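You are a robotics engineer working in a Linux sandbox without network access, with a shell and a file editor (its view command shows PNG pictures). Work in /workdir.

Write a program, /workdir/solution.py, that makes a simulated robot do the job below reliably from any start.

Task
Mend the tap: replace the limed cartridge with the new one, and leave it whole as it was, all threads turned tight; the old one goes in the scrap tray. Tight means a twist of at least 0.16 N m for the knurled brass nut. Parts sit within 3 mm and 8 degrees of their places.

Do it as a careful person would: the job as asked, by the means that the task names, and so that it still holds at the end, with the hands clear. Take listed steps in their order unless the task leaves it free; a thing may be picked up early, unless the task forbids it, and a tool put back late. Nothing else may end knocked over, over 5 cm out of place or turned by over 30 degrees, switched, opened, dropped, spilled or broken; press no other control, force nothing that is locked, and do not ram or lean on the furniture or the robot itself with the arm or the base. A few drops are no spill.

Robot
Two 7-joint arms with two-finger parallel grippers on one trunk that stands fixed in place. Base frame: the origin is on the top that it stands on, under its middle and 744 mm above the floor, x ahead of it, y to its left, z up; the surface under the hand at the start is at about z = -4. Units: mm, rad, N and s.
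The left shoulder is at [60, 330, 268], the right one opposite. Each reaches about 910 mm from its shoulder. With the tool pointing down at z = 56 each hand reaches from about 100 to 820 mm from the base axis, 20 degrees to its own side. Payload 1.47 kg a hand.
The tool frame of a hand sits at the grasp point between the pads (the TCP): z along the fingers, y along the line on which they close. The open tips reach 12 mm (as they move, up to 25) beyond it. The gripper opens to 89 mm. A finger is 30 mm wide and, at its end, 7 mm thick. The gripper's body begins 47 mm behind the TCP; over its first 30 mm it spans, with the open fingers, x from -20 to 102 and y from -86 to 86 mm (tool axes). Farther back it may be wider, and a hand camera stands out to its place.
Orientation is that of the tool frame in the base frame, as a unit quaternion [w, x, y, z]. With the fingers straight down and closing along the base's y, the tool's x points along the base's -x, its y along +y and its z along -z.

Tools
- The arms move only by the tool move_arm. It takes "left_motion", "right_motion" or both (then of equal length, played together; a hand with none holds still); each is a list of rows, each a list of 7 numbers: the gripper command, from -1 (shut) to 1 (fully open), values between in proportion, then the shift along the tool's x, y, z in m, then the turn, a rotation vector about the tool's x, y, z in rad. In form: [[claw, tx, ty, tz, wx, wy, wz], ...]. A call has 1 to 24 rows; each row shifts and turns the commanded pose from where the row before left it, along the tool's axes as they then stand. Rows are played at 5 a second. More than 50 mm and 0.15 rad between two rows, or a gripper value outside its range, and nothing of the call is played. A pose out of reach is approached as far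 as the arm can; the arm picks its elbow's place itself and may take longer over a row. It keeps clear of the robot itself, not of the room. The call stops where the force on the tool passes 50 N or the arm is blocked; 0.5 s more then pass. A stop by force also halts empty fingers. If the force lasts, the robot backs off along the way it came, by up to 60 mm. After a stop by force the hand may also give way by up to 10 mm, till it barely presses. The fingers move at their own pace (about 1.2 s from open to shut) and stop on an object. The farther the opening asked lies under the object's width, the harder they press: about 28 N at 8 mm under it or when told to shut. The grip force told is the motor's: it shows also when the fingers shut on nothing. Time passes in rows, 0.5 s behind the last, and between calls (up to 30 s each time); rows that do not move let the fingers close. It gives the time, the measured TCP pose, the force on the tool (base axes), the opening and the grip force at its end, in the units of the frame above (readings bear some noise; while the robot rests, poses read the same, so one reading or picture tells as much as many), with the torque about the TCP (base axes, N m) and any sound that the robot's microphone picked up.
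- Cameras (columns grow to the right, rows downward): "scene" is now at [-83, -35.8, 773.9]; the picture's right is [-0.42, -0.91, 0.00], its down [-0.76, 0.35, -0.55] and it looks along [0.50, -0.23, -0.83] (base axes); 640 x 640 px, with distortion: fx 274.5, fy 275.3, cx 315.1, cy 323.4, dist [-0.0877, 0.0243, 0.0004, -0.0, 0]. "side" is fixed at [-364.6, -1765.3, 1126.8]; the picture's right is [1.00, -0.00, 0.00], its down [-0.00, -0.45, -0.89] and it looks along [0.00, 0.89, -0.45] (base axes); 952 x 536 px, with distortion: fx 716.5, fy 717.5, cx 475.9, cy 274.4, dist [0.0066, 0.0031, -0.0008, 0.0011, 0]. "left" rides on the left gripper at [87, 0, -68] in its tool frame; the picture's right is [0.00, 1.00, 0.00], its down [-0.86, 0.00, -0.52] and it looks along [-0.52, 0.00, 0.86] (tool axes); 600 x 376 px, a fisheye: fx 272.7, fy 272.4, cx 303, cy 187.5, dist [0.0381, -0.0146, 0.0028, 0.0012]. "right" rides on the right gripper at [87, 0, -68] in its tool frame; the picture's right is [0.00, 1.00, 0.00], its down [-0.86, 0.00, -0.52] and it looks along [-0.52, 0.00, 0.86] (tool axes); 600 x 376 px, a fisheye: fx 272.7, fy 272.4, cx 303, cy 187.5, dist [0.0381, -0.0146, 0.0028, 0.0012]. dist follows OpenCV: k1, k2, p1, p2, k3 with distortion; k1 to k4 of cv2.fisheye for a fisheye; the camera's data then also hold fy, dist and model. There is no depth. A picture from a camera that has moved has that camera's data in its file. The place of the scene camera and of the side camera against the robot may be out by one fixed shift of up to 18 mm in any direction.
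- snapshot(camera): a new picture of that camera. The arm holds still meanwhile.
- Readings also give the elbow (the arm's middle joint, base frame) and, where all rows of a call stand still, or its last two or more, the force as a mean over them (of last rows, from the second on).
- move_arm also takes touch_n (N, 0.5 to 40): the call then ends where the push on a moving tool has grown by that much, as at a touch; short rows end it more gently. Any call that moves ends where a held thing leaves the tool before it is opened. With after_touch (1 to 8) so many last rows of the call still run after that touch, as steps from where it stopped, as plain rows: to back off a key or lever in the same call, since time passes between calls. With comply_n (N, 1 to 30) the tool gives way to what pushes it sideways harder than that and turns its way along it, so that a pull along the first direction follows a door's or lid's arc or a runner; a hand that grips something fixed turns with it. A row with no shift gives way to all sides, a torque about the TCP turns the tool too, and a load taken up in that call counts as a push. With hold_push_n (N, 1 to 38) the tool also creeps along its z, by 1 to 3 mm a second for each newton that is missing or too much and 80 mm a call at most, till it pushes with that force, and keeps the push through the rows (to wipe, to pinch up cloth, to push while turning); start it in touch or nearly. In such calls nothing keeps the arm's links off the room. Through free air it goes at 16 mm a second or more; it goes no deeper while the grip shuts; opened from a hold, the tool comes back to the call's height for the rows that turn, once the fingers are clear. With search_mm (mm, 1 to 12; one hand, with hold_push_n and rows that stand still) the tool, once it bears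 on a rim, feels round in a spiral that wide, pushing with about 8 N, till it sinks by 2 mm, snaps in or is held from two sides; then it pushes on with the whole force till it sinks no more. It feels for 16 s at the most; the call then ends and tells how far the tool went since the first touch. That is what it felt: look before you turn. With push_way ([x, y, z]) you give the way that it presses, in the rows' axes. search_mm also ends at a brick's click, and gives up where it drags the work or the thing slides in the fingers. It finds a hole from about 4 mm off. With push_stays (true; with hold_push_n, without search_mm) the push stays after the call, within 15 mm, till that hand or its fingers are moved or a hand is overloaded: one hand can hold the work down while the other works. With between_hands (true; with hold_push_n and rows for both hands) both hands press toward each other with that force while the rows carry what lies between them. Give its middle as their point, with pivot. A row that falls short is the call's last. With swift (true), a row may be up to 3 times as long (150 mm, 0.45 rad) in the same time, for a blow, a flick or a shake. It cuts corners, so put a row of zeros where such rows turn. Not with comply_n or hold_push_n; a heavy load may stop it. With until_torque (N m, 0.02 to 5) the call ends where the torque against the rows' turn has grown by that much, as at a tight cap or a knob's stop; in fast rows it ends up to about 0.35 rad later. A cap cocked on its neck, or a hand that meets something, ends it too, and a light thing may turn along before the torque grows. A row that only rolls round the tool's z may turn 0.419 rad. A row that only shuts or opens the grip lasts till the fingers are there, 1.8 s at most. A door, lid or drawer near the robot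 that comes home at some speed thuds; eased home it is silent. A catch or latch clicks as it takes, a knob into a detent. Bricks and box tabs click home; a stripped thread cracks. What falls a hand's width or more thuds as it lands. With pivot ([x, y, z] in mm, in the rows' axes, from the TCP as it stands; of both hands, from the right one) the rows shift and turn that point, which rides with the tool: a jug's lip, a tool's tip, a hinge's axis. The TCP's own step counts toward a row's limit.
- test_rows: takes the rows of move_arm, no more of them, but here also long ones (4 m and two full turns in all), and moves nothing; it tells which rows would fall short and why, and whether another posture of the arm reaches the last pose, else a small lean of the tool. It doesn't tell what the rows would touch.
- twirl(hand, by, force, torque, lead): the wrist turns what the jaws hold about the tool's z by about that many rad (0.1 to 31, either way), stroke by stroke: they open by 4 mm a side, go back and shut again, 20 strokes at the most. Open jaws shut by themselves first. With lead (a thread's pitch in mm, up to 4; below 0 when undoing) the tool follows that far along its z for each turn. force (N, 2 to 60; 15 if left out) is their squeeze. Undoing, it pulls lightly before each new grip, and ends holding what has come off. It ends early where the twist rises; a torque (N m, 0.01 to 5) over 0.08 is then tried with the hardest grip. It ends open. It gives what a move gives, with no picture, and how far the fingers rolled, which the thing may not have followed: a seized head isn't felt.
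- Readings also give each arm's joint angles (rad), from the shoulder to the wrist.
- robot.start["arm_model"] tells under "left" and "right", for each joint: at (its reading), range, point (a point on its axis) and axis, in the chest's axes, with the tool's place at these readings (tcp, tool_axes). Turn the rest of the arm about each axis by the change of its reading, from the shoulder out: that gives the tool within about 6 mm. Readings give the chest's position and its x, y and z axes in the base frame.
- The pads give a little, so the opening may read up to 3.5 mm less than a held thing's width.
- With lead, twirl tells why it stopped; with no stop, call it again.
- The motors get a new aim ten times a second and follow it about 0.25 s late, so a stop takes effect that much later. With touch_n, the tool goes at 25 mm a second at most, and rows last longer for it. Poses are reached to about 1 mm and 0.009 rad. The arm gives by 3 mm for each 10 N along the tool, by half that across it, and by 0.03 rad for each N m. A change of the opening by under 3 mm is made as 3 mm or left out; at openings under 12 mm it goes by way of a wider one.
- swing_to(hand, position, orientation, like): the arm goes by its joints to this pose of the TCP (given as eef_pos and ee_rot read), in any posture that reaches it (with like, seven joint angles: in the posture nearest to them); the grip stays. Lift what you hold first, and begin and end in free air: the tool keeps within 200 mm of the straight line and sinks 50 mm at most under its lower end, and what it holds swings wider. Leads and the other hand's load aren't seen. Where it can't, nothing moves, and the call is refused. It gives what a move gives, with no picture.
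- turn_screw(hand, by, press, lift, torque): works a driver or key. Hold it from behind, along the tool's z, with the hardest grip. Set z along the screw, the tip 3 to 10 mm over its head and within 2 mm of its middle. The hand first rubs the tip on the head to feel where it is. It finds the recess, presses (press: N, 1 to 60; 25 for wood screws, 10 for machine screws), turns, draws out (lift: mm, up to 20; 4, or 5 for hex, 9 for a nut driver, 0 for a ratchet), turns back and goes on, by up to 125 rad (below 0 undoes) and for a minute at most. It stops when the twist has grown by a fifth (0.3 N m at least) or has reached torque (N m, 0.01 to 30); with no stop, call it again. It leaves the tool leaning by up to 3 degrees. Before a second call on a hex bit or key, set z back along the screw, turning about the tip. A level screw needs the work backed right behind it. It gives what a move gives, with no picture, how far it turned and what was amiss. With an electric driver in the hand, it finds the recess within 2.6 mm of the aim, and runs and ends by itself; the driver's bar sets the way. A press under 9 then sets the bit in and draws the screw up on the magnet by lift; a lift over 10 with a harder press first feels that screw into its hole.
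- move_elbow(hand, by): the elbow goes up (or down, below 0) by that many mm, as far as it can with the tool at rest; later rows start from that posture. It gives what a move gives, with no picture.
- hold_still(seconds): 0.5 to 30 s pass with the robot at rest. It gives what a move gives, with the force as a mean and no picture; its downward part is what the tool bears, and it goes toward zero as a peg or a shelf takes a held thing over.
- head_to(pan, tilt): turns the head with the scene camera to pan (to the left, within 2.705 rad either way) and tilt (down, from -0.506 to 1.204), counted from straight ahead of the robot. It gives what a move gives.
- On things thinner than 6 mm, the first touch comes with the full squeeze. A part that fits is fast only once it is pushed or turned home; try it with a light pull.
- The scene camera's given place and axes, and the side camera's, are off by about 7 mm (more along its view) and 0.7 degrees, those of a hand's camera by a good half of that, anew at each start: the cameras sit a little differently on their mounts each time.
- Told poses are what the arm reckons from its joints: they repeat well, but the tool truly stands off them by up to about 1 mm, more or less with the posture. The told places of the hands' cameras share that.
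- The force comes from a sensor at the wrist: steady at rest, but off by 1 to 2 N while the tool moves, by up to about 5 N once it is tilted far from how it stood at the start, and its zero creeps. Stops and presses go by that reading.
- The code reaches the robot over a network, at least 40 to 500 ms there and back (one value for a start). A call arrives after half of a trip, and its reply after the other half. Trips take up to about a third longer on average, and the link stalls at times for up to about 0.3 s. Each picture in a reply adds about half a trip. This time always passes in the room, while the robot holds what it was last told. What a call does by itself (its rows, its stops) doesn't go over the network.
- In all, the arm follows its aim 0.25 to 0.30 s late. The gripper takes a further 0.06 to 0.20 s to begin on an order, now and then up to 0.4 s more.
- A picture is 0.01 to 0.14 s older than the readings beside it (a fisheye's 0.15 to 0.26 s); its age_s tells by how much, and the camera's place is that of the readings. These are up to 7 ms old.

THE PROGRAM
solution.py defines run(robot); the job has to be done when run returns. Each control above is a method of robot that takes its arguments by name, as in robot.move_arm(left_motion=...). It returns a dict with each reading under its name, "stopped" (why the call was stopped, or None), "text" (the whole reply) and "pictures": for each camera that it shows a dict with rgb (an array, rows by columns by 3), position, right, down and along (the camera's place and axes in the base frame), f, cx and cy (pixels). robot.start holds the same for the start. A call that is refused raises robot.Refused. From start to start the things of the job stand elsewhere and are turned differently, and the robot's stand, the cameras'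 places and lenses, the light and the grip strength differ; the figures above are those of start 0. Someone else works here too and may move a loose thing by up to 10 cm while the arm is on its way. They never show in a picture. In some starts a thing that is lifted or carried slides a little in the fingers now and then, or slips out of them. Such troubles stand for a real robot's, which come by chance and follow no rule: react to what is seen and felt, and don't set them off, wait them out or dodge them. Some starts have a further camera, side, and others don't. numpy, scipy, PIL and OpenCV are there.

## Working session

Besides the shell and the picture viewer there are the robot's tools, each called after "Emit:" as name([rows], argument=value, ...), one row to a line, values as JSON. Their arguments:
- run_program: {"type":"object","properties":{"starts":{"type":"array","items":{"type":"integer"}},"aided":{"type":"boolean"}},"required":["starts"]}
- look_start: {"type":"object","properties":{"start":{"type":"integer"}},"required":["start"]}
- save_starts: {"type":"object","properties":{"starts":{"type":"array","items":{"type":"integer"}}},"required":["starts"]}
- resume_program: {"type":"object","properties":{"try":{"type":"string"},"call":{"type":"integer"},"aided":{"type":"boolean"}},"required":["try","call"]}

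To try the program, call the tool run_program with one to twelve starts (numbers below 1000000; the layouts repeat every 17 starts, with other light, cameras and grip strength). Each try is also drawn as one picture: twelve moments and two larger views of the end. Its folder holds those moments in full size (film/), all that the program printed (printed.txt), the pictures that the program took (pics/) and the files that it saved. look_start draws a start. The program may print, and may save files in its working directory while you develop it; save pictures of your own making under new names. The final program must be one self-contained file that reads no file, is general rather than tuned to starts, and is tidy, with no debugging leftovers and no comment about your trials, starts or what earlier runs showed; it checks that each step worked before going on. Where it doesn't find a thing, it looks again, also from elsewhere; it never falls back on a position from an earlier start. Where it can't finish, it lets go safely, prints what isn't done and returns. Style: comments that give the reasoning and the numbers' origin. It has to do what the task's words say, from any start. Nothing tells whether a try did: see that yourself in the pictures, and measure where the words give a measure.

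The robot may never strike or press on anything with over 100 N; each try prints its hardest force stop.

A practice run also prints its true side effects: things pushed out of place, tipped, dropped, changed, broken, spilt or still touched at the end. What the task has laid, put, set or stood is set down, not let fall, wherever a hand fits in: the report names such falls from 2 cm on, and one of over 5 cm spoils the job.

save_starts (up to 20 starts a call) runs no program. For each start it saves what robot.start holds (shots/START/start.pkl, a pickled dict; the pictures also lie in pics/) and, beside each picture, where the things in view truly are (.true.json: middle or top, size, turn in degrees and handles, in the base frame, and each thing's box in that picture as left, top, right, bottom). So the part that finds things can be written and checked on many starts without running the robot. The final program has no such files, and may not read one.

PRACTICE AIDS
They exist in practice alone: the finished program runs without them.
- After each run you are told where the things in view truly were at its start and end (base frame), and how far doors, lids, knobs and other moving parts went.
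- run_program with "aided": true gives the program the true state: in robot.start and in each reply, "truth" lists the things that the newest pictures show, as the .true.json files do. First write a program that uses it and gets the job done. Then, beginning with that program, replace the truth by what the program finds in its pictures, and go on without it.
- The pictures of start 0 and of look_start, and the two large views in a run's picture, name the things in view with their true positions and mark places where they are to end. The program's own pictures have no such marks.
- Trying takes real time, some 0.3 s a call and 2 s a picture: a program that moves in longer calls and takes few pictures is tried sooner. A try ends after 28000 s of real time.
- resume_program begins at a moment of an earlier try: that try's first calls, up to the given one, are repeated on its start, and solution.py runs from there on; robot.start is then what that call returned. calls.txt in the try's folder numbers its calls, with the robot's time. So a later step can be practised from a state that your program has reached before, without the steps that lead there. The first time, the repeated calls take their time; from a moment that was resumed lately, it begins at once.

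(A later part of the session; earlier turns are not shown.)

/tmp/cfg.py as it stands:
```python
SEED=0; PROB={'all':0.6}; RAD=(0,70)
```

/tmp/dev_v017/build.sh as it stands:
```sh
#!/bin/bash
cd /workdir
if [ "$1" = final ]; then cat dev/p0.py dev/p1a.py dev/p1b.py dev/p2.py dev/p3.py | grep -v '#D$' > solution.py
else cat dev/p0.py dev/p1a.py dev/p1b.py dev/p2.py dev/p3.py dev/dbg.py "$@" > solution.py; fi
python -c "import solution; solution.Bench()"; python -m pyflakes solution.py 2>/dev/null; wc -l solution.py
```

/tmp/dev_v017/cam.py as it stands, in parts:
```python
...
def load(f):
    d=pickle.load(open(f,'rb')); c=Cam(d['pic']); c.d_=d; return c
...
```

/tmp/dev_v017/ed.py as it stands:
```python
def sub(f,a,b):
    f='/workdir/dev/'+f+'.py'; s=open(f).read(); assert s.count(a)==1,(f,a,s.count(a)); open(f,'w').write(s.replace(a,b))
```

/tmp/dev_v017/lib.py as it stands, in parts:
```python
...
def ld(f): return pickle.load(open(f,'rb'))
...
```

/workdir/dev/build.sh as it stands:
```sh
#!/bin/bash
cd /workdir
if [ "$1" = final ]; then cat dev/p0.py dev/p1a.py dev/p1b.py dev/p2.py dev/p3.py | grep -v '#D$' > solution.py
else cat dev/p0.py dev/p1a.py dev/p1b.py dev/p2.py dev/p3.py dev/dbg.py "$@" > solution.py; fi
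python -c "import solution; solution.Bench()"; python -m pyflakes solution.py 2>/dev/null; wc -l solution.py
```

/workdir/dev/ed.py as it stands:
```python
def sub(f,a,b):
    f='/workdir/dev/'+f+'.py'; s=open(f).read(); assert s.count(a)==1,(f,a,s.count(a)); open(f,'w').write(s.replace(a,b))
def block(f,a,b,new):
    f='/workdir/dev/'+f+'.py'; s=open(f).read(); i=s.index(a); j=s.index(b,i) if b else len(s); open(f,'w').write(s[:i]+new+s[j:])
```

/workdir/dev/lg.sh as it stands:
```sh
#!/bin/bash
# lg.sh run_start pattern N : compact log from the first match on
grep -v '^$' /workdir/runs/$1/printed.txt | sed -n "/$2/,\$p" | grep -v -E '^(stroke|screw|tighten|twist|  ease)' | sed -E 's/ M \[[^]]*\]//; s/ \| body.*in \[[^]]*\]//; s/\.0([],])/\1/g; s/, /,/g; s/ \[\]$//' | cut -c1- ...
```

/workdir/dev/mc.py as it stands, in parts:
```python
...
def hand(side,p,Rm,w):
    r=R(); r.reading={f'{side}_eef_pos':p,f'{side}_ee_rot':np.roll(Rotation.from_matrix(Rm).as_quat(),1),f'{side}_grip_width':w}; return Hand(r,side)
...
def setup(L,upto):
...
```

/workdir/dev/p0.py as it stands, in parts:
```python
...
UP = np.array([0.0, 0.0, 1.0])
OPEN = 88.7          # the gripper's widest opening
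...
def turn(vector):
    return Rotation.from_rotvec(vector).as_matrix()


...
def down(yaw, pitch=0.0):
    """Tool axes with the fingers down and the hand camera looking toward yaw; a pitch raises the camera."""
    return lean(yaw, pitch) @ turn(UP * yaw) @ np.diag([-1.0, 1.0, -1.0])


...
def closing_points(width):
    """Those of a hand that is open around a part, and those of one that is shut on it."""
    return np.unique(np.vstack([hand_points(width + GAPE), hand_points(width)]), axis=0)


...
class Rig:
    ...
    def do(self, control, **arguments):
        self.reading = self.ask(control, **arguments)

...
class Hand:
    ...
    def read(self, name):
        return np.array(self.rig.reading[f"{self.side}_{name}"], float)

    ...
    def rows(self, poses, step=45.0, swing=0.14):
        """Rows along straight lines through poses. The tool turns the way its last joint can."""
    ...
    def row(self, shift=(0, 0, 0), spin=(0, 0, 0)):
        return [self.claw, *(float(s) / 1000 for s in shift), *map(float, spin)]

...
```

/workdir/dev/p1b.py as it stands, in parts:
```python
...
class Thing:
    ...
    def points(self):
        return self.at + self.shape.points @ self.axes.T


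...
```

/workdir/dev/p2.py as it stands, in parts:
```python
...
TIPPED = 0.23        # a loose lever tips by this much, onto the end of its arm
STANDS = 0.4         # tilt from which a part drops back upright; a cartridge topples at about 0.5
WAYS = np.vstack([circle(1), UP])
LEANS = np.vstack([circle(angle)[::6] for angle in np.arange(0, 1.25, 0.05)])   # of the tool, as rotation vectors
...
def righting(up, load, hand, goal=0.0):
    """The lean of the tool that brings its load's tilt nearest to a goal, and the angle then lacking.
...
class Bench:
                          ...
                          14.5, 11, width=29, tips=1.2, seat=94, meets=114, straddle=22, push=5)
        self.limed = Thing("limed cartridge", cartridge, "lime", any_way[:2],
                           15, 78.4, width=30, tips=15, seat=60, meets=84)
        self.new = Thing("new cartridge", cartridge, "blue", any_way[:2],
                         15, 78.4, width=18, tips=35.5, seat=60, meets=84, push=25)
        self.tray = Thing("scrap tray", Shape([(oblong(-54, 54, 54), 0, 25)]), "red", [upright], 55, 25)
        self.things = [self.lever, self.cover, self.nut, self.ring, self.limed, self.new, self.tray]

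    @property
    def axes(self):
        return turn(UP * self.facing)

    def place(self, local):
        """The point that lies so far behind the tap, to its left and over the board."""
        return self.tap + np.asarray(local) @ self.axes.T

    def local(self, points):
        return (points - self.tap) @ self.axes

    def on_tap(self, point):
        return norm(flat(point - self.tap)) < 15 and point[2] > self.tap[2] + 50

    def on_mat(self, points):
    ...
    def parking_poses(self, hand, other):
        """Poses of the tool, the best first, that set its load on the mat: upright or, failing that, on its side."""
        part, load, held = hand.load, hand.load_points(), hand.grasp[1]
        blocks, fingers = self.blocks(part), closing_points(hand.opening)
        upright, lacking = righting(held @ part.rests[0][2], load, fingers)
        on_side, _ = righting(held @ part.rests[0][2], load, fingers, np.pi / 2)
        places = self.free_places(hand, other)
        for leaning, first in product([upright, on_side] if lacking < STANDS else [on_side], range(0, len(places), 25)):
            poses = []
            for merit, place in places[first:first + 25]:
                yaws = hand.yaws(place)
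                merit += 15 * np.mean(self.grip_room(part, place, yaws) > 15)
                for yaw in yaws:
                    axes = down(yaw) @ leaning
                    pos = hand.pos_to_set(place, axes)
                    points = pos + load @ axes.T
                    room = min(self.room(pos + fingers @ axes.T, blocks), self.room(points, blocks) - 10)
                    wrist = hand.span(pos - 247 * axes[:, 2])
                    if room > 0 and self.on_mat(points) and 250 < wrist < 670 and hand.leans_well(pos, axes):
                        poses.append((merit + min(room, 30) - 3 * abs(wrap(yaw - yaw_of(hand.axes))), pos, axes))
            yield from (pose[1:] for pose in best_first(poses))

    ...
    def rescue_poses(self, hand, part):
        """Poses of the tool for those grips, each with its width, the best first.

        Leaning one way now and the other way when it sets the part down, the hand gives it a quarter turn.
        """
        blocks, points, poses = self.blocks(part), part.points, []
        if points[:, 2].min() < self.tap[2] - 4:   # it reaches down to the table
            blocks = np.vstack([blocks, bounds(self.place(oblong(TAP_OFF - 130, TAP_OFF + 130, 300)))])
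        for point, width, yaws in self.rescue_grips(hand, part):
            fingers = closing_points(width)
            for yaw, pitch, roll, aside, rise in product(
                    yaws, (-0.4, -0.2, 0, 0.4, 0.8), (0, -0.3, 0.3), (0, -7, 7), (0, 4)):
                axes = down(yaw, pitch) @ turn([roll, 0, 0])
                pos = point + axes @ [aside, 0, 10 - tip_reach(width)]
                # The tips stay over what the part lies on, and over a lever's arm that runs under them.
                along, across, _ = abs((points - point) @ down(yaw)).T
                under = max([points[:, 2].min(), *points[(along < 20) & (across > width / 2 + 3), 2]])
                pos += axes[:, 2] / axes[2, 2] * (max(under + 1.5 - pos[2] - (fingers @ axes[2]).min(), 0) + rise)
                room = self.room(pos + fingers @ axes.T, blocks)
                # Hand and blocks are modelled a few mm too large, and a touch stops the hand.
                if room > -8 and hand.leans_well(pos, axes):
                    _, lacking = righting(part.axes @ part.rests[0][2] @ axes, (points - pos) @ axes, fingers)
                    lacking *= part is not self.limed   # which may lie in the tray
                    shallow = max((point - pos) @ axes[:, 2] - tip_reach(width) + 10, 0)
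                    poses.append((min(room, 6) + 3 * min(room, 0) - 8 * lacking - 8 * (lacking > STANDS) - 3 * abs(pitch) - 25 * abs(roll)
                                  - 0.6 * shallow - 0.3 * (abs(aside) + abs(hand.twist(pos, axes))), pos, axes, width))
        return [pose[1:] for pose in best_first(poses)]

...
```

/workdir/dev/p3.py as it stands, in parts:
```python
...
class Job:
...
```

```bash
cd /workdir && python - <<'E'
exec(open('dev/ed.py').read())
sub('p2',"STANDS = 0.4         # tilt from which a part drops back upright; a cartridge topples at about 0.5\n","")
sub('p2',"lacking < STANDS","lacking < part.steady")
sub('p2',"lacking > STANDS","lacking > part.steady")
sub('p1b','''    @property
    def way(self):''','''    @property
    def steady(self):
        """The tilt from which it surely drops back onto its foot."""
        return min(2 * self.radius / self.height, 0.7)

    @property
    def way(self):''')
E
cat > /tmp/t5.py <<'E'
import sys; sys.argv=sys.argv[:1]; __name__='x'
exec(open('/workdir/dev/mc.py').read())
for nm,i in (('lever',0),('cover',1),('nut',2),('ring',3)):
  B,side,o=setup(ld('/tmp/lay.pkl')[0],i); part=getattr(B,nm)
  for rest in part.rests[1+(i==0):]:
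    part.axes=turn(UP*2.)@rest; part.at=B.place([0,180,0]); part.at[2]+=B.tap[2]-part.points[:,2].min()
    h=hand(side,part.at,down(0),88); P=B.rescue_poses(h,part)
    L=[(righting(part.axes@part.rests[0][2]@a,(part.points-p)@a,closing_points(w))[1],righting(part.axes@part.rests[0][2]@a,(part.points-p)@a,closing_points(w),np.pi/2)[1],w,(a[:,2]@turn(UP*2.)).round(1).tolist(),((p-part.at)@part.axes).round().tolist()) for p,a,w in P]
    f=lambda l:(round(l[0],2),round(l[1],2),*l[2:])
    print(nm,rest[2].round(1),len(P),'first',f(L[0]),'best',f(min(L)))
E
python /tmp/t5.py | sed 's/np.float64//g'
```

```text
lever [-0.1  1.   0. ] 422 first ((0.68), (0.0), 25, [0.4, -0.0, -0.9], [-8.0, 14.0, 12.0]) best ((0.2), (0.06), 9, [0.7, 0.3, -0.7], [3.0, 22.0, 32.0])
lever [-0.1 -1.   0. ] 399 first ((0.68), (0.0), 25, [0.4, -0.0, -0.9], [-8.0, -14.0, 12.0]) best ((0.37), (0.02), 9, [-0.2, -0.3, -0.9], [71.0, -30.0, 28.0])
lever [ 0.  0. -1.] 845 first ((1.88), (0.31), 32, [-0.0, 0.2, -1.0], [0.0, 3.0, -14.0]) best ((1.47), (0.01), 32, [0.3, 0.7, -0.7], [-13.0, 34.0, -23.0])
cover [0. 1. 0.] 53 first ((0.37), (0.0), 56, [-0.3, -0.0, -1.0], [5.0, 15.0, 32.0]) best ((0.09), (0.03), 56, [-0.3, 0.7, -0.7], [6.0, 8.0, 44.0])
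cover [ 0.  0. -1.] 449 first ((1.64), (0.07), 56, [-0.4, 0.1, -0.9], [4.0, 1.0, 14.0]) best ((1.47), (0.0), 56, [-0.1, 0.7, -0.7], [4.0, 31.0, 6.0])
nut [0. 1. 0.] 47 first ((0.29), (0.01), 47.0, [-0.3, 0.2, -0.9], [5.0, 16.0, 26.0]) best ((0.12), (0.02), 47.0, [-0.3, 0.4, -0.9], [7.0, 17.0, 37.0])
nut [ 0.  0. -1.] 411 first ((1.84), (0.27), 47.0, [-0.2, 0.0, -1.0], [3.0, 1.0, 8.0]) best ((1.47), (0.0), 47.0, [-0.6, -0.4, -0.7], [27.0, -19.0, 2.0])
ring [0. 1. 0.] 93 first ((0.26), (0.02), 29.0, [-0.3, 0.4, -0.9], [9.0, 25.0, 18.0]) best ((0.17), (0.0), 29.0, [0.0, 0.4, -0.9], [-0.0, 20.0, 23.0])
```

```bash
cd /workdir && for d in runs/*_start*; do [ -f $d/printed.txt ] || continue; grep -q INJECT $d/printed.txt && continue; grep -v '^$' $d/printed.txt | grep -B2 -A2 -E 'slipped' | grep -E '^(take|off|RETRY|SIGHT|over)' | sed -E 's/ F \[[^]]*\] M \[[^]]*\]//; s/\[.stopped.*//; s/ \| body.*//' | cut -c1-170 | sed "s|^|${d#runs/} |"; done
```

```text
016_start0 off t 171.5 r [265.5, -102.0, 189.3] yaw -6 w 46.4  | nut [265.0, -102.0, 180.0] y105.0 t1 in [0.5, 0.0, 9.3]
016_start0 RETRY t 177.1 r [139.7, 70.0, 77.9] yaw -22 w 30.4  | nut [139.0, 71.0, 26.0] y82.0 t0 in [1.1, 0.7, 51.9] 
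016_start0 SIGHT nut pic 12 merit 0.69 [140.1, 70.5, 8.3] tilt 0 err [1.1, -0.5, 0.3] truetilt 0
016_start0 take t 219.4 r [141.2, 70.2, 36.3] yaw -68 w 46.8  | nut [141.0, 71.0, 26.0] y81.0 t0 in [0.9, 0.1, 10.3] []
016_start0 RETRY t 223.0 r [142.3, 70.0, 189.1] yaw -68 w 32.0  | nut [149.0, 70.0, 26.0] y79.0 t0 in [-1.8, 6.1, 163.1] ['heard: thud', 'stopped in row 11 (right hand): the held th
016_start0 SIGHT nut pic 18 merit 0.72 [150.6, 70.1, 8.3] tilt 0 err [1.6, 0.1, 0.3] truetilt 0
016_start0 off t 343.9 r [265.5, -102.6, 147.1] yaw -63 w 29.5  | limed cartridge [266.0, -103.0, 146.0] y-121.0 t1 in [-0.6, 0.3, 1.1]
016_start0 RETRY t 345.6 r [270.6, -176.8, 147.2] yaw -108 w 0.0  | limed cartridge [330.0, -190.0, 23.0] y21.0 t90 in [14.4, 61.2, 123.2] 
016_start0 SIGHT limed cartridge pic 26 merit 0.72 [319.9, -153.1, 23.3] tilt 90 err [0.9, -0.7, 0.3] truetilt 90
021_start24 off t 89.4 l [530.4, 24.1, 193.4] yaw 168 w 54.0  | cover [531.0, 24.0, 183.0] y2.0 t0 in [0.6, 0.0, 10.4]
021_start24 RETRY t 96.7 l [288.3, 74.5, 78.6] yaw -149 w 23.5  | cover [290.0, 77.0, 30.0] y46.0 t0 in [2.9, -0.9, 48.6] 
021_start24 SIGHT cover pic 12 merit 0.67 [289.8, 77.3, 7.9] tilt 0 err [-0.2, 0.3, -0.1] truetilt 0
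021_start24 take t 133.6 l [289.5, 77.0, 44.1] yaw 133 w 55.7  | cover [290.0, 77.0, 30.0] y46.0 t0 in [0.3, -0.4, 14.1] []
021_start24 RETRY t 136.2 l [289.5, 77.3, 197.4] yaw 133 w 29.5  | cover [291.0, 76.0, 30.0] y65.0 t0 in [1.0, -0.9, 167.4] ['heard: thud', 'stopped in row 6 (left hand): the held th
021_start24 SIGHT cover pic 16 merit 0.69 [290.8, 75.5, 7.9] tilt 0 err [-0.2, -0.5, -0.1] truetilt 0
021_start24 off t 960.6 l [394.2, -62.5, 197.8] yaw 130 w 53.5  | cover [394.0, -63.0, 36.0] y21.0 t0 in [-0.3, -0.7, 161.8]
026_start24 take t 300.9 l [627.7, 164.4, 68.5] yaw 96 w 18.0  | new cartridge [628.0, 165.0, 47.0] y12.0 t1 in [-0.7, -0.2, 21.5] []
026_start24 RETRY t 302.9 l [628.5, 164.3, 166.0] yaw 96 w 0.0  | new cartridge [573.0, 147.0, 23.0] y106.0 t90 in [10.8, 58.2, 142.6] 
026_start24 SIGHT new cartridge pic 18 merit 0.79 [610.9, 156.7, 23.1] tilt 90 err [0.1, -0.8, 0.1] truetilt 90
026_start29 off t 176.7 l [373.7, 195.5, 193.4] yaw -77 w 46.8  | nut [374.0, 196.0, 183.0] y38.0 t0 in [0.4, 0.4, 10.4]
026_start29 RETRY t 181.7 l [485.3, 378.3, 125.3] yaw -140 w 36.0  | nut [486.0, 378.0, 30.0] y-41.0 t0 in [-0.7, -0.3, 95.3] ['heard: thud', 'stopped in row 3 (left hand): the held 
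026_start29 SIGHT nut pic 13 merit 0.76 [485.9, 378.1, 12.0] tilt 0 err [-0.1, 0.1, 0.0] truetilt 0
```

```bash
cd /workdir && cat > dev/slides.py <<'E'
import glob,re,sys,numpy as np
for d in sorted(glob.glob(f'/workdir/runs/{sys.argv[1]}_start*/printed.txt')):
    last=None
    for l in open(d):
        m=re.match(r'(take|off|down|over) t ([\d.]+).*?\| ([a-z ]+) \[.*?\] y\S+ t(\d+) in (\[.*?\])',l)
        if not m: continue
        k,t,n,tl,v=m.groups(); v=np.array(eval(v)); tl=int(tl)
        if k in('down','over') and last and last[0]==n and (abs(v-last[1]).max()>1.9 or (abs(tl-last[2])>2 and k=='over')): print(d.split('/')[-2],k,t,n,last[1],v,last[2],tl)
        last=(n,v,tl)
E
python dev/slides.py '02[16]'; python dev/slides.py '016'
```

```text
021_start17 over 711.2 lever [-30.5  -0.8  14.3] [-29.9  -1.3  14.9] 13 0
021_start18 over 593.8 lever [-29.   -1.5  14.1] [-30.   -1.2  13.9] 13 1
021_start19 over 611.7 lever [-30.2  -0.5  15.3] [-29.7   0.1  15.1] 13 0
021_start20 over 682.3 lever [-28.   -0.5  14.5] [-29.   -2.3  15.5] 13 3
021_start21 down 59.2 lever [-30.   -0.2  15.1] [-29.7  -2.1  15.6] 0 15
021_start21 down 567.1 nut [-0.6  0.3 22.4] [-1.   0.3 24.3] 0 0
021_start21 over 1567.5 lever [-29.9   0.2  15.1] [-29.7  -0.1  14.8] 13 1
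021_start22 over 659.1 lever [-29.2  -0.1  15.2] [-28.8  -1.1  15.8] 13 0
021_start23 over 649.5 lever [-28.6  -0.9  15.2] [-29.6  -1.2  15.5] 13 0
021_start25 over 1261.5 lever [-30.4  -1.2  14.8] [-30.6  -1.1  15.4] 13 0
021_start26 over 598.2 lever [-27.9  -0.1  15.4] [-28.7  -0.6  14.2] 13 0
021_start27 over 581.0 lever [-29.5  -0.8  15.1] [-30.   -0.5  14.8] 13 0
021_start28 over 629.2 lever [-29.6   0.3  14.5] [-30.1   0.1  14.5] 13 0
026_start25 over 642.8 lever [-29.5  -0.1  15.7] [-28.8  -0.5  15.4] 13 0
026_start29 over 590.9 lever [-29.3  -0.9  14.1] [-29.8  -0.2  14.7] 13 0
026_start30 over 612.8 lever [-30.7  -1.3  13.8] [-31.1  -1.   14.4] 13 0
026_start31 over 591.4 lever [-31.5  -0.5  14.4] [-31.5  -0.9  14.6] 13 0
026_start32 over 698.3 lever [-29.4  -0.6  14.6] [-28.9  -1.1  15.9] 13 0
016_start0 over 773.9 lever [-30.8  -1.7  15.6] [-30.1  -2.5  15.3] 13 1
016_start12 over 645.2 lever [-29.    0.5  14.7] [-29.7   1.3  14.5] 13 0
```

```bash
cd /workdir && cat > dev/inject2.py <<'E'
_go_over=Job.go_over; _rng=[]; _due=[None]; _cnt={}; _armed=[None]
def go_over(s,*a,**k):
    h=s.hand
    if h.load and _armed[0] is not h.grasp[0]:
        if not _rng: _rng.append(np.random.default_rng(int(abs(s.bench.tap).sum())+SEED))
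        r=_rng[0]; _armed[0]=h.grasp[0]; n=h.load.name; _due[0]=None
        if r.random()<PROB.get(n,PROB.get('all',0)) and _cnt.get(n,0)<MOST: _due[0]=s.rig.reading['time']+r.uniform(1,9)
    return _go_over(s,*a,**k)
Job.go_over=go_over
_play2=Hand.play
def play2(s,rows,**k):
    if s.load and _due[0] and _armed[0] is s.grasp[0]:
        i=max(int((_due[0]-s.rig.reading['time']-1)/0.2),0)
        if i<len(rows):
            _due[0]=None; n=s.load.name; _cnt[n]=_cnt.get(n,0)+1; c=(s.opening+12)/OPEN*2-1
            s.rig.do('move_arm',**{s.side+'_motion':(rows[:i]+[[c,*r[1:]] for r in rows[i:i+3]]+[[c,0,0,0,0,0,0]])[-24:]})
            print('INJECT',n,JOB.bench.local(s.pos).round().tolist())
            return _play2(s,[s.row()])
    return _play2(s,rows,**k)
Hand.play=play2
E
echo "SEED=0; PROB={'all':0.7}; MOST=3" > /tmp/cfg.py; dev/build.sh /tmp/cfg.py dev/inject2.py
```

```text
1544 solution.py
```

Emit:
run_program(starts=[7,9,12,1,4,15], aided=true)

```text
start 7: the program ran to its end; ended at 725 s after 367 calls; force stops 0; side effects: tp limed was dropped, not set down; picture: runs/027_start7/film.png
truly, at the start (base frame, mm): new cartridge middle [627.0, 165.0, 46.0], turned 12.0 degrees; chrome tap cover middle [532.0, 24.0, 99.0], turned 3.0 degrees; black tap lever middle [534.0, -5.0, 139.0], turned 3.0 degrees; scrap tray top [699.0, -18.0, 11.0], turned 3.0 degrees; basin tap body middle [533.0, -1.0, 49.0], turned 3.0 degrees; tap leaflet middle [594.0, 323.0, 128.0], turned 5.0 degrees; tap work board middle [532.0, 34.0, 8.0], turned 3.0 degrees; scrap tray middle [699.0, -18.0, 19.0], turned 3.0 degrees
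truly, at the end (base frame, mm): new cartridge middle [669.0, 222.0, 10.0], turned -80.0 degrees; red pressure ring middle [408.0, 100.0, 12.0], turned -29.0 degrees; knurled brass nut middle [290.0, 74.0, 25.0], turned 41.0 degrees; chrome tap cover middle [396.0, -61.0, 29.0], turned 7.0 degrees; black tap lever middle [360.0, 19.0, 16.0], turned -77.0 degrees; limed cartridge middle [690.0, -57.0, 26.0], turned 93.0 degrees; scrap tray top [700.0, -19.0, 11.0], turned 3.0 degrees; tap leaflet middle [594.0, 324.0, 128.0], turned 5.0 degrees; basin tap body middle [533.0, 0.0, 49.0], turned 3.0 degrees; tap work board middle [532.0, 34.0, 8.0], turned 3.0 degrees; scrap tray middle [700.0, -19.0, 19.0], turned 3.0 degrees

start 9: the program ran to its end; ended at 1390 s after 762 calls; force stops 0; side effects: none; picture: runs/027_start9/film.png
truly, at the start (base frame, mm): new cartridge middle [425.0, 31.0, 43.0], turned -111.0 degrees; chrome tap cover middle [425.0, 193.0, 96.0], turned -147.0 degrees; black tap lever middle [409.0, 217.0, 136.0], turned -147.0 degrees; scrap tray top [288.0, 171.0, 8.0], turned 114.0 degrees; tap leaflet middle [534.0, -89.0, 124.0], turned -149.0 degrees; basin tap body middle [411.0, 213.0, 46.0], turned -147.0 degrees; tap work board middle [430.0, 184.0, 5.0], turned -147.0 degrees; scrap tray middle [288.0, 171.0, 16.0], turned 114.0 degrees
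truly, at the end (base frame, mm): new cartridge middle [425.0, 193.0, 103.0], turned -153.0 degrees; chrome tap cover middle [425.0, 193.0, 96.0], turned -83.0 degrees; black tap lever middle [409.0, 218.0, 136.0], turned -147.0 degrees; limed cartridge middle [303.0, 162.0, 47.0], turned 86.0 degrees; scrap tray top [288.0, 171.0, 8.0], turned 114.0 degrees; scrap tray middle [288.0, 171.0, 16.0], turned 114.0 degrees; basin tap body middle [411.0, 214.0, 46.0], turned -147.0 degrees; tap work board middle [431.0, 184.0, 5.0], turned -147.0 degrees; tap leaflet middle [534.0, -89.0, 124.0], turned -149.0 degrees

start 12: the program ran to its end; ended at 1767 s after 863 calls; force stops 0; side effects: tp nut was dropped, not set down; picture: runs/027_start12/film.png
truly, at the start (base frame, mm): new cartridge middle [431.0, -216.0, 48.0], turned 82.0 degrees; chrome tap cover middle [303.0, -128.0, 101.0], turned -98.0 degrees; black tap lever middle [274.0, -124.0, 141.0], turned -98.0 degrees; scrap tray top [230.0, -285.0, 13.0], turned -98.0 degrees; basin tap body middle [278.0, -125.0, 51.0], turned -98.0 degrees; tap leaflet middle [581.0, -181.0, 129.0], turned -95.0 degrees; tap work board middle [313.0, -130.0, 10.0], turned -98.0 degrees; scrap tray middle [230.0, -285.0, 21.0], turned -98.0 degrees
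truly, at the end (base frame, mm): new cartridge middle [303.0, -128.0, 108.0], turned 44.0 degrees; chrome tap cover middle [303.0, -128.0, 101.0], turned -112.0 degrees; black tap lever middle [274.0, -124.0, 141.0], turned -98.0 degrees; limed cartridge middle [227.0, -285.0, 52.0], turned 125.0 degrees; scrap tray top [230.0, -284.0, 13.0], turned -98.0 degrees; scrap tray middle [230.0, -284.0, 21.0], turned -98.0 degrees; basin tap body middle [278.0, -125.0, 51.0], turned -98.0 degrees; tap work board middle [313.0, -130.0, 10.0], turned -98.0 degrees; water jug middle [311.0, 699.0, 169.0], turned -78.0 degrees; tap leaflet middle [581.0, -181.0, 129.0], turned -95.0 degrees; facial steamer middle [550.0, 745.0, 226.0], turned -98.0 degrees
truly, parts that move: steamer tank lid turns from 0 (shut) to 115 (open) degrees: -0 at the start, -0 to -0 on the way, -0 at the end

start 1: the program ran to its end; ended at 1551 s after 840 calls; force stops 0; side effects: tp limed was dropped, not set down; picture: runs/027_start1/film.png
truly, at the start (base frame, mm): new cartridge middle [391.0, -274.0, 48.0], turned -57.0 degrees; chrome tap cover middle [249.0, -154.0, 101.0], turned -80.0 degrees; black tap lever middle [220.0, -159.0, 141.0], turned -80.0 degrees; scrap tray top [283.0, -296.0, 12.0], turned -89.0 degrees; basin tap body middle [225.0, -158.0, 50.0], turned -80.0 degrees; tap leaflet middle [542.0, -179.0, 129.0], turned -74.0 degrees; tap work board middle [259.0, -152.0, 9.0], turned -80.0 degrees; scrap tray middle [283.0, -296.0, 21.0], turned -89.0 degrees
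truly, at the end (base frame, mm): new cartridge middle [249.0, -154.0, 108.0], turned -134.0 degrees; chrome tap cover middle [249.0, -154.0, 101.0], turned -162.0 degrees; black tap lever middle [220.0, -158.0, 141.0], turned -82.0 degrees; limed cartridge middle [316.0, -318.0, 34.0], turned 112.0 degrees; scrap tray top [282.0, -296.0, 12.0], turned -89.0 degrees; scrap tray middle [282.0, -296.0, 21.0], turned -89.0 degrees; basin tap body middle [225.0, -159.0, 50.0], turned -79.0 degrees; tap work board middle [259.0, -152.0, 9.0], turned -80.0 degrees; tap leaflet middle [542.0, -179.0, 129.0], turned -74.0 degrees; facial steamer plug middle [392.0, 737.0, 211.0], turned -80.0 degrees; facial steamer cord middle [331.0, 723.0, 116.0]; facial steamer middle [204.0, 753.0, 225.0], turned -80.0 degrees; water jug middle [-8.0, 632.0, 169.0], turned -60.0 degrees
truly, parts that move: steamer tank lid turns from 0 (shut) to 115 (open) degrees: -0 at the start, -0 to -0 on the way, -0 at the end; steamer switch turns from 0 (shut) to 16 (open) degrees: -0 at the start, -0 to -0 on the way, -0 at the end

start 4: the program ran to its end; ended at 461 s after 218 calls; force stops 0; side effects: tp cover on the floor; picture: runs/027_start4/film.png
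truly, at the start (base frame, mm): new cartridge middle [384.0, 1.0, 47.0], turned -158.0 degrees; chrome tap cover middle [296.0, -18.0, 100.0], turned -80.0 degrees; black tap lever middle [267.0, -23.0, 140.0], turned -80.0 degrees; scrap tray top [288.0, -159.0, 12.0], turned 2.0 degrees; scrap tray middle [288.0, -159.0, 21.0], turned 2.0 degrees; tap leaflet middle [574.0, 65.0, 129.0], turned -82.0 degrees; basin tap body middle [271.0, -22.0, 50.0], turned -80.0 degrees; tap work board middle [306.0, -16.0, 9.0], turned -80.0 degrees
truly, at the end (base frame, mm): new cartridge middle [384.0, 1.0, 47.0], turned -158.0 degrees; knurled brass nut middle [295.0, -19.0, 99.0], turned -80.0 degrees; chrome tap cover middle [937.0, -2558.0, -716.0], turned -91.0 degrees; black tap lever middle [291.0, 127.0, 17.0], turned -95.0 degrees; limed cartridge middle [295.0, -18.0, 107.0], turned -80.0 degrees; scrap tray top [288.0, -159.0, 12.0], turned 2.0 degrees; scrap tray middle [288.0, -159.0, 21.0], turned 2.0 degrees; basin tap body middle [271.0, -23.0, 50.0], turned -80.0 degrees; tap work board middle [306.0, -16.0, 9.0], turned -80.0 degrees; tap leaflet middle [574.0, 65.0, 129.0], turned -82.0 degrees

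start 15: the program ran to its end; ended at 945 s after 384 calls; force stops 0; side effects: none; picture: runs/027_start15/film.png
truly, at the start (base frame, mm): new cartridge middle [509.0, 227.0, 48.0], turned -102.0 degrees; chrome tap cover middle [415.0, 200.0, 101.0], turned -140.0 degrees; black tap lever middle [396.0, 223.0, 141.0], turned -140.0 degrees; scrap tray top [256.0, 133.0, 13.0], turned -140.0 degrees; tap leaflet middle [533.0, -46.0, 130.0], turned -143.0 degrees; basin tap body middle [399.0, 219.0, 51.0], turned -140.0 degrees; scrap tray middle [256.0, 133.0, 21.0], turned -140.0 degrees; tap work board middle [422.0, 192.0, 10.0], turned -140.0 degrees
truly, at the end (base frame, mm): new cartridge middle [510.0, 227.0, 48.0], turned -102.0 degrees; red pressure ring middle [356.0, 51.0, 14.0], turned -138.0 degrees; knurled brass nut middle [269.0, 1.0, 27.0], turned 0.0 degrees; chrome tap cover middle [608.0, 280.0, 31.0], turned -105.0 degrees; black tap lever middle [500.0, 348.0, 18.0], turned -137.0 degrees; limed cartridge middle [432.0, 217.0, 110.0], turned 139.0 degrees; scrap tray top [256.0, 133.0, 13.0], turned -140.0 degrees; scrap tray middle [256.0, 133.0, 21.0], turned -140.0 degrees; basin tap body middle [399.0, 219.0, 51.0], turned -140.0 degrees; tap work board middle [422.0, 192.0, 10.0], turned -140.0 degrees; tap leaflet middle [533.0, -46.0, 130.0], turned -143.0 degrees
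```

```bash
cd /workdir && cat > dev/ev.sh <<'E'
#!/bin/bash
# events of a try
grep -v '^$' /workdir/runs/$1/printed.txt | grep -E '^(INJECT|Trying|SIGHT|Stopped|Going|RETRY not|The tap|Trace)' | grep -v 'slipped in the' | sed -E 's/ \[[^]]*\] tilt/ tilt/; s/, /,/g; s/\.0([],])/\1/g; s/Trying again: //; s/ cartridge//; s/merit //; s/SIGHT/  s/' | cut -c1-130 | tail -n +3
E
chmod +x dev/ev.sh; for s in 7 9 12 1 4 15; do echo == $s; dev/ev.sh 027_start$s; done
```

```text
== 7
INJECT lever [-0,-0,182]
  s lever pic 10 0.68 tilt 90 err [-1.4,-0,-0.1] truetilt 90 dyaw 89.3
  s lever pic 14 0.73 tilt 90 err [-0.2,-0.3,-0.1] truetilt 90 dyaw 89.6
  s lever pic 19 0.65 tilt 90 err [-0.2,-0.2,-0.1] truetilt 90 dyaw 89.5
INJECT lever [47,216,109]
  s lever pic 23 0.63 tilt 90 err [-0.8,-0.1,-0.1] truetilt 90 dyaw 89.9
  s lever pic 28 0.68 tilt 13 err [-0.3,-0.3,0.2] truetilt 13 dyaw -0.8
INJECT ring [82,120,111]
  s ring pic 35 0.79 tilt 0 err [-0.1,-0.5,0.8] truetilt 0
INJECT limed [-42,-154,139]
  s limed pic 39 0.74 tilt 90 err [-0.5,-0.7,0.3] truetilt 90
INJECT new [78,-58,159]
  s new pic 45 0.79 tilt 90 err [1.5,-0.6,0.3] truetilt 90
  s new pic 49 0.74 tilt 90 err [0.6,-0.5,0.3] truetilt 90
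the hand can't get at the new.
  s new pic 53 0.75 tilt 90 err [0.8,-0.6,0.3] truetilt 90
the hand can't get at the new.
  s new pic 57 0.75 tilt 90 err [0.7,-0.4,0.3] truetilt 90
the hand can't get at the new.
  s new pic 61 0.76 tilt 90 err [0.7,-0.8,0.3] truetilt 90
the hand can't get at the new.
  s new pic 65 0.75 tilt 90 err [1.1,-0.5,0.3] truetilt 90
the hand can't get at the new.
  s new pic 69 0.76 tilt 90 err [0.8,-0.5,0.3] truetilt 90
Stopped: the hand can't get at the new.
== 9
INJECT lever [18,71,180]
  s lever pic 10 0.64 tilt 180 err [0.9,-0.2,0.6] truetilt 179 dyaw 178.6
  s lever pic 14 0.61 tilt 180 err [1.2,0.2,0.6] truetilt 179 dyaw 179.5
INJECT lever [-84,184,194]
  s lever pic 18 0.66 tilt 90 err [1.6,0.2,1.2] truetilt 90 dyaw -90.4
INJECT lever [-100,199,109]
  s lever pic 22 0.63 tilt 90 err [0.7,-0.2,1.2] truetilt 90 dyaw -90.5
  s lever pic 27 0.63 tilt 90 err [1.8,-1.3,1.2] truetilt 90 dyaw -89.7
  s lever pic 32 0.64 tilt 90 err [0.9,-0.8,1.2] truetilt 90 dyaw -89.2
  s lever pic 37 0.63 tilt 90 err [1.5,0.2,1.2] truetilt 90 dyaw -90.0
  s lever pic 42 0.60 tilt 90 err [1,-0.6,1.2] truetilt 90 dyaw -89.7
the lever does not stand up.
  s lever pic 47 0.57 tilt 90 err [0.3,-0.3,1.2] truetilt 90 dyaw -90.5
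  s lever pic 52 0.62 tilt 90 err [1,-0.7,1.2] truetilt 90 dyaw -89.3
  s lever pic 57 0.63 tilt 13 err [0.7,-1.4,0.5] truetilt 13 dyaw 1.3
INJECT ring [60,-160,75]
  s ring pic 64 0.77 tilt 0 err [0.9,-0.2,1.1] truetilt 0
INJECT new [-0,-0,142]
INJECT ring [0,-1,194]
  s ring pic 74 0.60 tilt 0 err [0.1,-0.5,-1] truetilt 2
INJECT ring [-0,0,184]
  s ring pic 78 0.58 tilt 0 err [-0,-1,-1.1] truetilt 1
INJECT cover [0,1,175]
  s cover pic 86 0.51 tilt 0 err [1.2,-1.1,-1] truetilt 0
The tap is mended and whole,and the limed is in the scrap tray.
== 12
INJECT cover [60,220,90]
  s cover pic 12 0.70 tilt 0 err [-0.4,1.3,-0.3] truetilt 0
INJECT nut [-79,199,113]
  s nut pic 17 0.44 tilt 180 err [-0.4,-2.2,-5.8] truetilt 166
  s nut pic 22 0.49 tilt 90 err [0.2,0.1,-0.8] truetilt 90
INJECT nut [71,-244,194]
  s nut pic 26 0.73 tilt 0 err [-0.4,0.3,-0.3] truetilt 0
INJECT nut [79,-222,188]
  s nut pic 30 0.70 tilt 0 err [-0.3,-0.5,-0.3] truetilt 0
INJECT ring [79,-139,110]
  s ring pic 35 0.79 tilt 0 err [-0.5,0.5,0.2] truetilt 0
INJECT new [0,0,148]
INJECT ring [46,-81,201]
  s ring pic 45 0.79 tilt 0 err [0.1,0.5,0.2] truetilt 0
INJECT ring [0,-0,192]
  s ring pic 51 0.62 tilt 0 err [-1,0,0.1] truetilt 1
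INJECT cover [0,-0,175]
  s cover pic 59 0.53 tilt 0 err [-0.4,0.8,0.4] truetilt 0
INJECT lever [0,-0,179]
  s lever pic 65 0.50 tilt 90 err [-0.5,-0.2,-2.7] truetilt 90 dyaw -90.6
  s lever pic 69 0.45 tilt 90 err [0.5,-0.7,-2.7] truetilt 90 dyaw -90.8
INJECT lever [-62,89,224]
  s lever pic 73 0.58 tilt 180 err [-1.9,-1,-0.3] truetilt 179 dyaw -178.2
  s lever pic 77 0.52 tilt 180 err [-1.3,-0.7,-0.3] truetilt 179 dyaw -177.8
INJECT lever [35,132,217]
  s lever pic 81 0.63 tilt 90 err [-1,0.2,-0.7] truetilt 90 dyaw 89.5
  s lever pic 86 0.64 tilt 90 err [-1,0.3,-0.7] truetilt 90 dyaw 90.2
  s lever pic 91 0.63 tilt 90 err [-1.3,0.3,-0.7] truetilt 90 dyaw 90.1
  s lever pic 96 0.60 tilt 90 err [-0.6,1.1,-0.7] truetilt 90 dyaw 90.4
  s lever pic 101 0.64 tilt 90 err [-1,0.6,-0.7] truetilt 90 dyaw 89.5
the lever does not stand up.
  s lever pic 106 0.58 tilt 90 err [-1.3,0.2,-0.7] truetilt 90 dyaw 89.5
  s lever pic 111 0.62 tilt 13 err [-1.7,0.8,-0.4] truetilt 13 dyaw -0.1
The tap is mended and whole,and the limed is in the scrap tray.
== 1
INJECT cover [19,72,183]
  s cover pic 11 0.57 tilt 39 err [-0.8,-1.4,3] truetilt 33
INJECT cover [54,243,198]
  s cover pic 15 0.74 tilt 0 err [0.3,1.1,1] truetilt 0
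INJECT ring [0,-0,179]
  s ring pic 20 0.63 tilt 0 err [0,0.7,0.7] truetilt 0
INJECT limed [22,-147,102]
  s limed pic 26 0.75 tilt 80 err [1.6,-0.5,0.5] truetilt 79
INJECT new [95,-117,159]
  s new pic 32 0.79 tilt 90 err [0.8,0.4,1] truetilt 90
  s new pic 37 0.74 tilt 0 err [0.7,0.3,0.2] truetilt 0
INJECT new [0,-0,158]
the hand met something on its way.
  s new pic 45 0.74 tilt 0 err [1,0.9,0.2] truetilt 0
INJECT new [0,0,151]
INJECT nut [-44,149,204]
  s nut pic 55 0.82 tilt 0 err [1,0.2,1] truetilt 0
INJECT nut [0,0,192]
  s nut pic 61 0.66 tilt 0 err [0.7,-0.3,0.6] truetilt 0
INJECT nut [-0,-0,165]
  s nut pic 65 0.63 tilt 0 err [1.3,0.1,0.4] truetilt 0
INJECT cover [37,255,179]
  s cover pic 71 0.72 tilt 0 err [0.4,1.4,1] truetilt 0
INJECT lever [-0,-1,204]
  s lever pic 79 0.72 tilt 180 err [0.2,0.9,0] truetilt 180 dyaw 179.9
  s lever pic 83 0.65 tilt 180 err [-0.2,0.6,0] truetilt 180 dyaw 179.8
  s lever pic 88 0.67 tilt 90 err [0.3,-0.3,0.6] truetilt 90 dyaw 90.5
INJECT lever [38,194,235]
  s lever pic 92 0.77 tilt 180 err [-0.1,0.3,0] truetilt 179 dyaw 179.9
  s lever pic 96 0.77 tilt 180 err [-0.1,0.5,0] truetilt 179 dyaw 179.2
  s lever pic 101 0.69 tilt 90 err [-0,0.1,0.6] truetilt 90 dyaw 89.8
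INJECT lever [-24,179,206]
  s lever pic 105 0.65 tilt 0 err [0.3,0.2,0.5] truetilt 0 dyaw 0.8
  s lever pic 109 0.63 tilt 0 err [-0.5,0.5,0.5] truetilt 0 dyaw 1.0
  s lever pic 114 0.69 tilt 13 err [0.4,0.3,0.9] truetilt 13 dyaw 0.0
The tap is mended and whole,and the limed is in the scrap tray.
== 4
INJECT lever [17,139,115]
  s lever pic 11 0.67 tilt 13 err [0.3,-0.5,0.5] truetilt 13 dyaw 0.3
INJECT cover [24,-96,183]
  s cover pic 15 0.30 tilt 90 err [-876.7,2555.8,738.1] truetilt 90
  s cover pic 19 0.32 tilt 101 err [-622.3,2569.9,744.7] truetilt 90
  s cover pic 23 0.28 tilt 90 err [-878,2544.2,738.1] truetilt 90
the cover is nowhere to be seen.
  s cover pic 27 0.33 tilt 90 err [-878.1,2556.8,738.1] truetilt 90
  s cover pic 31 0.29 tilt 90 err [-628.1,2578.3,758.1] truetilt 90
  s cover pic 35 0.30 tilt 85 err [-935.3,2522.9,724.9] truetilt 90
the cover is nowhere to be seen.
  s cover pic 39 0.32 tilt 90 err [-877.3,2558.8,738.1] truetilt 90
  s cover pic 43 0.32 tilt 80 err [-621.7,2569.6,745] truetilt 90
  s cover pic 47 0.29 tilt 144 err [-917.6,2550.7,723] truetilt 90
the cover is nowhere to be seen.
  s cover pic 51 0.31 tilt 90 err [-877.4,2556.1,738.1] truetilt 90
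  s cover pic 55 0.30 tilt 90 err [-628,2578.1,758.1] truetilt 90
  s cover pic 59 0.30 tilt 84 err [-935.1,2522.6,724.5] truetilt 90
the cover is nowhere to be seen.
  s cover pic 63 0.31 tilt 90 err [-876.8,2555.5,738.1] truetilt 90
  s cover pic 67 0.33 tilt 100 err [-623,2569.6,744.2] truetilt 90
  s cover pic 71 0.28 tilt 180 err [-922.9,2546.2,734.6] truetilt 90
the cover is nowhere to be seen.
  s cover pic 75 0.31 tilt 90 err [-877.9,2556,738.1] truetilt 90
  s cover pic 79 0.29 tilt 75 err [-619.6,2576.4,744.1] truetilt 90
  s cover pic 83 0.29 tilt 83 err [-934.6,2521.8,724.1] truetilt 90
Stopped: the cover is nowhere to be seen.
== 15
INJECT lever [-43,159,87]
  s lever pic 11 0.68 tilt 13 err [-0.3,0.1,0.2] truetilt 13 dyaw -0.2
INJECT ring [80,-140,65]
  s ring pic 18 0.85 tilt 0 err [0.2,-1.2,0.8] truetilt 0
INJECT limed [-8,-41,137]
  s limed pic 22 0.39 tilt 137 err [184.8,55.5,-80.8] truetilt 75
  s limed pic 26 0.57 tilt 58 err [3.4,-5.3,12.4] truetilt 75
  s limed pic 30 0.39 tilt 136 err [185.1,56.8,-83.6] truetilt 75
  s limed pic 34 0.42 tilt 0 err [-25.5,-26.9,4.2] truetilt 75
the limed is nowhere to be seen.
  s limed pic 38 0.39 tilt 43 err [179.8,48.3,-71.9] truetilt 75
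  s limed pic 42 0.57 tilt 58 err [3.1,-5.3,12.5] truetilt 75
  s limed pic 46 0.38 tilt 90 err [264.5,104.1,-85.7] truetilt 75
  s limed pic 50 0.42 tilt 25 err [-17.2,-12.3,12.6] truetilt 75
the limed is nowhere to be seen.
  s limed pic 54 0.38 tilt 90 err [265.2,104.2,-85.7] truetilt 75
  s limed pic 58 0.59 tilt 61 err [4.4,-4.1,12.5] truetilt 75
  s limed pic 62 0.37 tilt 90 err [269.8,98.8,-85.7] truetilt 75
  s limed pic 66 0.40 tilt 0 err [-19.1,-19,5.4] truetilt 75
the limed is nowhere to be seen.
  s limed pic 70 0.37 tilt 90 err [270.9,97.7,-85.7] truetilt 75
  s limed pic 74 0.60 tilt 59 err [3.2,-6,12.4] truetilt 75
  s limed pic 78 0.38 tilt 90 err [265.7,104,-85.7] truetilt 75
  s limed pic 82 0.42 tilt 24 err [-17.3,-12.6,12.6] truetilt 75
the limed is nowhere to be seen.
  s limed pic 86 0.37 tilt 90 err [269.9,99.1,-85.7] truetilt 75
  s limed pic 90 0.55 tilt 55 err [0.6,-8.9,12.4] truetilt 75
  s limed pic 94 0.40 tilt 135 err [185.4,55.7,-81.6] truetilt 75
  s limed pic 98 0.41 tilt 20 err [-15,-10.2,12.5] truetilt 75
the limed is nowhere to be seen.
  s limed pic 102 0.38 tilt 90 err [268.4,99.1,-85.7] truetilt 75
  s limed pic 106 0.59 tilt 59 err [3.3,-4.7,12.5] truetilt 75
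  s limed pic 110 0.38 tilt 90 err [269.7,99.5,-85.7] truetilt 75
  s limed pic 114 0.42 tilt 24 err [-17.2,-12.1,12.7] truetilt 75
Stopped: the limed is nowhere to be seen.
```

```bash
cd /workdir && dev/lg.sh 027_start9 'INJECT lever .-100' 32 200 | grep -v '^off'; echo; dev/lg.sh 027_start12 'INJECT nut' 14 200
```

```text
INJECT lever [-100,199,109]
Trying again: the lever slipped in the fingers.
RETRY t 187.2 l [537.3,384.6,113.8] yaw -151 F [-0.1,0.5,-0.2] w 0.0  | lever [505,368,16] y28.0 t90 in [4.8,-0.9,104.2]
SIGHT lever pic 22 merit 0.63 [525.9,392.5,20.4] tilt 90 err [0.7,-0.2,1.2] truetilt 90 dyaw -90.5
take t 232.8 l [537.3,384.8,34.6] yaw 28 F [0.4,0.2,0.1] w 24.9  | lever [504,368,16] y27.0 t90 in [27,0.5,31.8]
down t 253.6 l [581.4,264.8,44.1] yaw 152 F [-0.1,0.1,0.9] w 24.9  | lever [614,273,23] y99.0 t44 in [24.6,-0.6,31.1]
SIGHT lever pic 27 merit 0.63 [583.3,277.5,20.4] tilt 90 err [1.8,-1.3,1.2] truetilt 90 dyaw -89.7
take t 298.6 l [580.9,290.7,35.2] yaw 166 F [-0.1,-0.5,0.4] w 24.9  | lever [613,283,16] y166.0 t90 in [23,-0.1,30.5]
down t 315.3 l [513.5,308.8,42.3] yaw -159 F [-0.7,0.1,1] w 24.9  | lever [528,339,22] y148.0 t43 in [24.5,-1.1,30.6]
SIGHT lever pic 32 merit 0.64 [503.4,317.9,20.4] tilt 90 err [0.9,-0.8,1.2] truetilt 90 dyaw -89.2
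take t 362.4 l [491.6,323.9,35.1] yaw -144 F [0.1,0,0.1] w 24.9  | lever [519,345,16] y-143.0 t90 in [24.4,-1.2,31]
down t 378.6 l [505.3,326.5,43.7] yaw -146 F [0,0.2,0.6] w 24.9  | lever [513,360,23] y162.0 t44 in [25.4,-1.3,31]
SIGHT lever pic 37 merit 0.63 [493.7,332.9,20.4] tilt 90 err [1.5,0.2,1.2] truetilt 90 dyaw -90.0
take t 427.9 l [480.3,336.3,35.4] yaw -131 F [0.4,-0.2,0] w 24.9  | lever [502,363,16] y-131.0 t90 in [24,-1.1,31.3]
down t 445.5 l [563,316.1,44.2] yaw -136 F [-0.2,0.2,1.3] w 24.9  | lever [564,350,23] y172.0 t44 in [24.5,-1.2,31.6]
SIGHT lever pic 42 merit 0.60 [551.3,319.8,20.4] tilt 90 err [1,-0.6,1.2] truetilt 90 dyaw -89.7
take t 493.6 l [537.7,320.6,34.2] yaw -120 F [0.3,-0.1,0] w 24.9  | lever [554,351,16] y-121.0 t90 in [24.6,-1,30.2]
down t 513.4 l [525.9,278.1,42.6] yaw -74 F [-0.1,0.3,1.3] w 24.9  | lever [498,297,22] y-127.0 t44 in [25.7,-0.2,30]
Trying again: the lever does not stand up.
RETRY t 516.0 l [558.3,287.3,74.9] yaw -74 F [0.1,0.3,0] w 43.1  | lever [491,288,16] y-59.0 t90 in [18.7,-2.5,87.4]
SIGHT lever pic 47 merit 0.57 [516.9,268.7,20.4] tilt 90 err [0.3,-0.3,1.2] truetilt 90 dyaw -90.5
take t 559.6 l [510.1,257,35.2] yaw 121 F [1.3,-0.1,0.6] w 24.9  | lever [492,288,16] y-59.0 t90 in [-25.5,-0.1,31.7]
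down t 577.5 l [596.6,240.7,43.3] yaw 158 F [0.1,0.1,1.4] w 24.9  | lever [564,229,22] y-75.0 t44 in [-25.8,0.4,31.4]
SIGHT lever pic 52 merit 0.62 [597.7,226,20.4] tilt 90 err [1,-0.7,1.2] truetilt 90 dyaw -89.3
take t 625.2 l [563.2,211.1,34.5] yaw 173 F [-0.3,-0.1,-0.1] w 10.1  | lever [566,217,16] y-5.0 t90 in [9.1,-6.3,16.2]

INJECT nut [-79,199,113]
Trying again: the nut slipped in the fingers.
RETRY t 219.3 r [251.9,80,122] yaw -93 F [-0.1,0.2,0.2] w 0.0  | nut [246,17,32] y11.0 t166 in [-62.2,-2.9,90.7]
SIGHT nut pic 17 merit 0.44 [245.6,14.8,44.2] tilt 180 err [-0.4,-2.2,-5.8] truetilt 166
take t 259.0 r [248,14.9,35.8] yaw -174 F [0,0.2,0.1] w 46.8  | nut [245,14,32] y10.0 t166 in [-2.3,0.6,4.3]
off t 262.2 r [248.3,15.4,189.3] yaw -175 F [-0.2,0.3,-0.8] w 46.8  | nut [245,15,185] y10.0 t166 in [-2.4,0.1,4.9]
down t 284.0 r [343,-384.2,38.3] yaw -121 F [0.4,0,0.8] w 46.8  | nut [344,-382,33] y105.0 t94 in [-3.4,-0.3,4.7]
SIGHT nut pic 22 merit 0.49 [348.4,-365.4,31.2] tilt 90 err [0.2,0.1,-0.8] truetilt 90
take t 320.2 r [334.6,-389.4,42.7] yaw 59 F [0.2,0.3,0] w 45.6  | nut [340,-381,31] y148.0 t90 in [-4.7,-0.3,14.6]
off t 323.3 r [333.9,-389.6,196] yaw 59 F [0.2,0.1,-0.6] w 45.6  | nut [339,-382,185] y148.0 t90 in [-4.2,-0.4,13.7]
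INJECT nut [71,-244,194]
Trying again: the nut slipped in the fingers.
RETRY t 329.7 r [337.9,-380.6,202.7] yaw 102 F [0.3,-0.4,-0.5] w 0.0  | nut [339,-418,27] y-108.0 t0 in [89.1,6.3,155.9]
SIGHT nut pic 26 merit 0.73 [338.6,-417.7,8.7] tilt 0 err [-0.4,0.3,-0.3] truetilt 0
```

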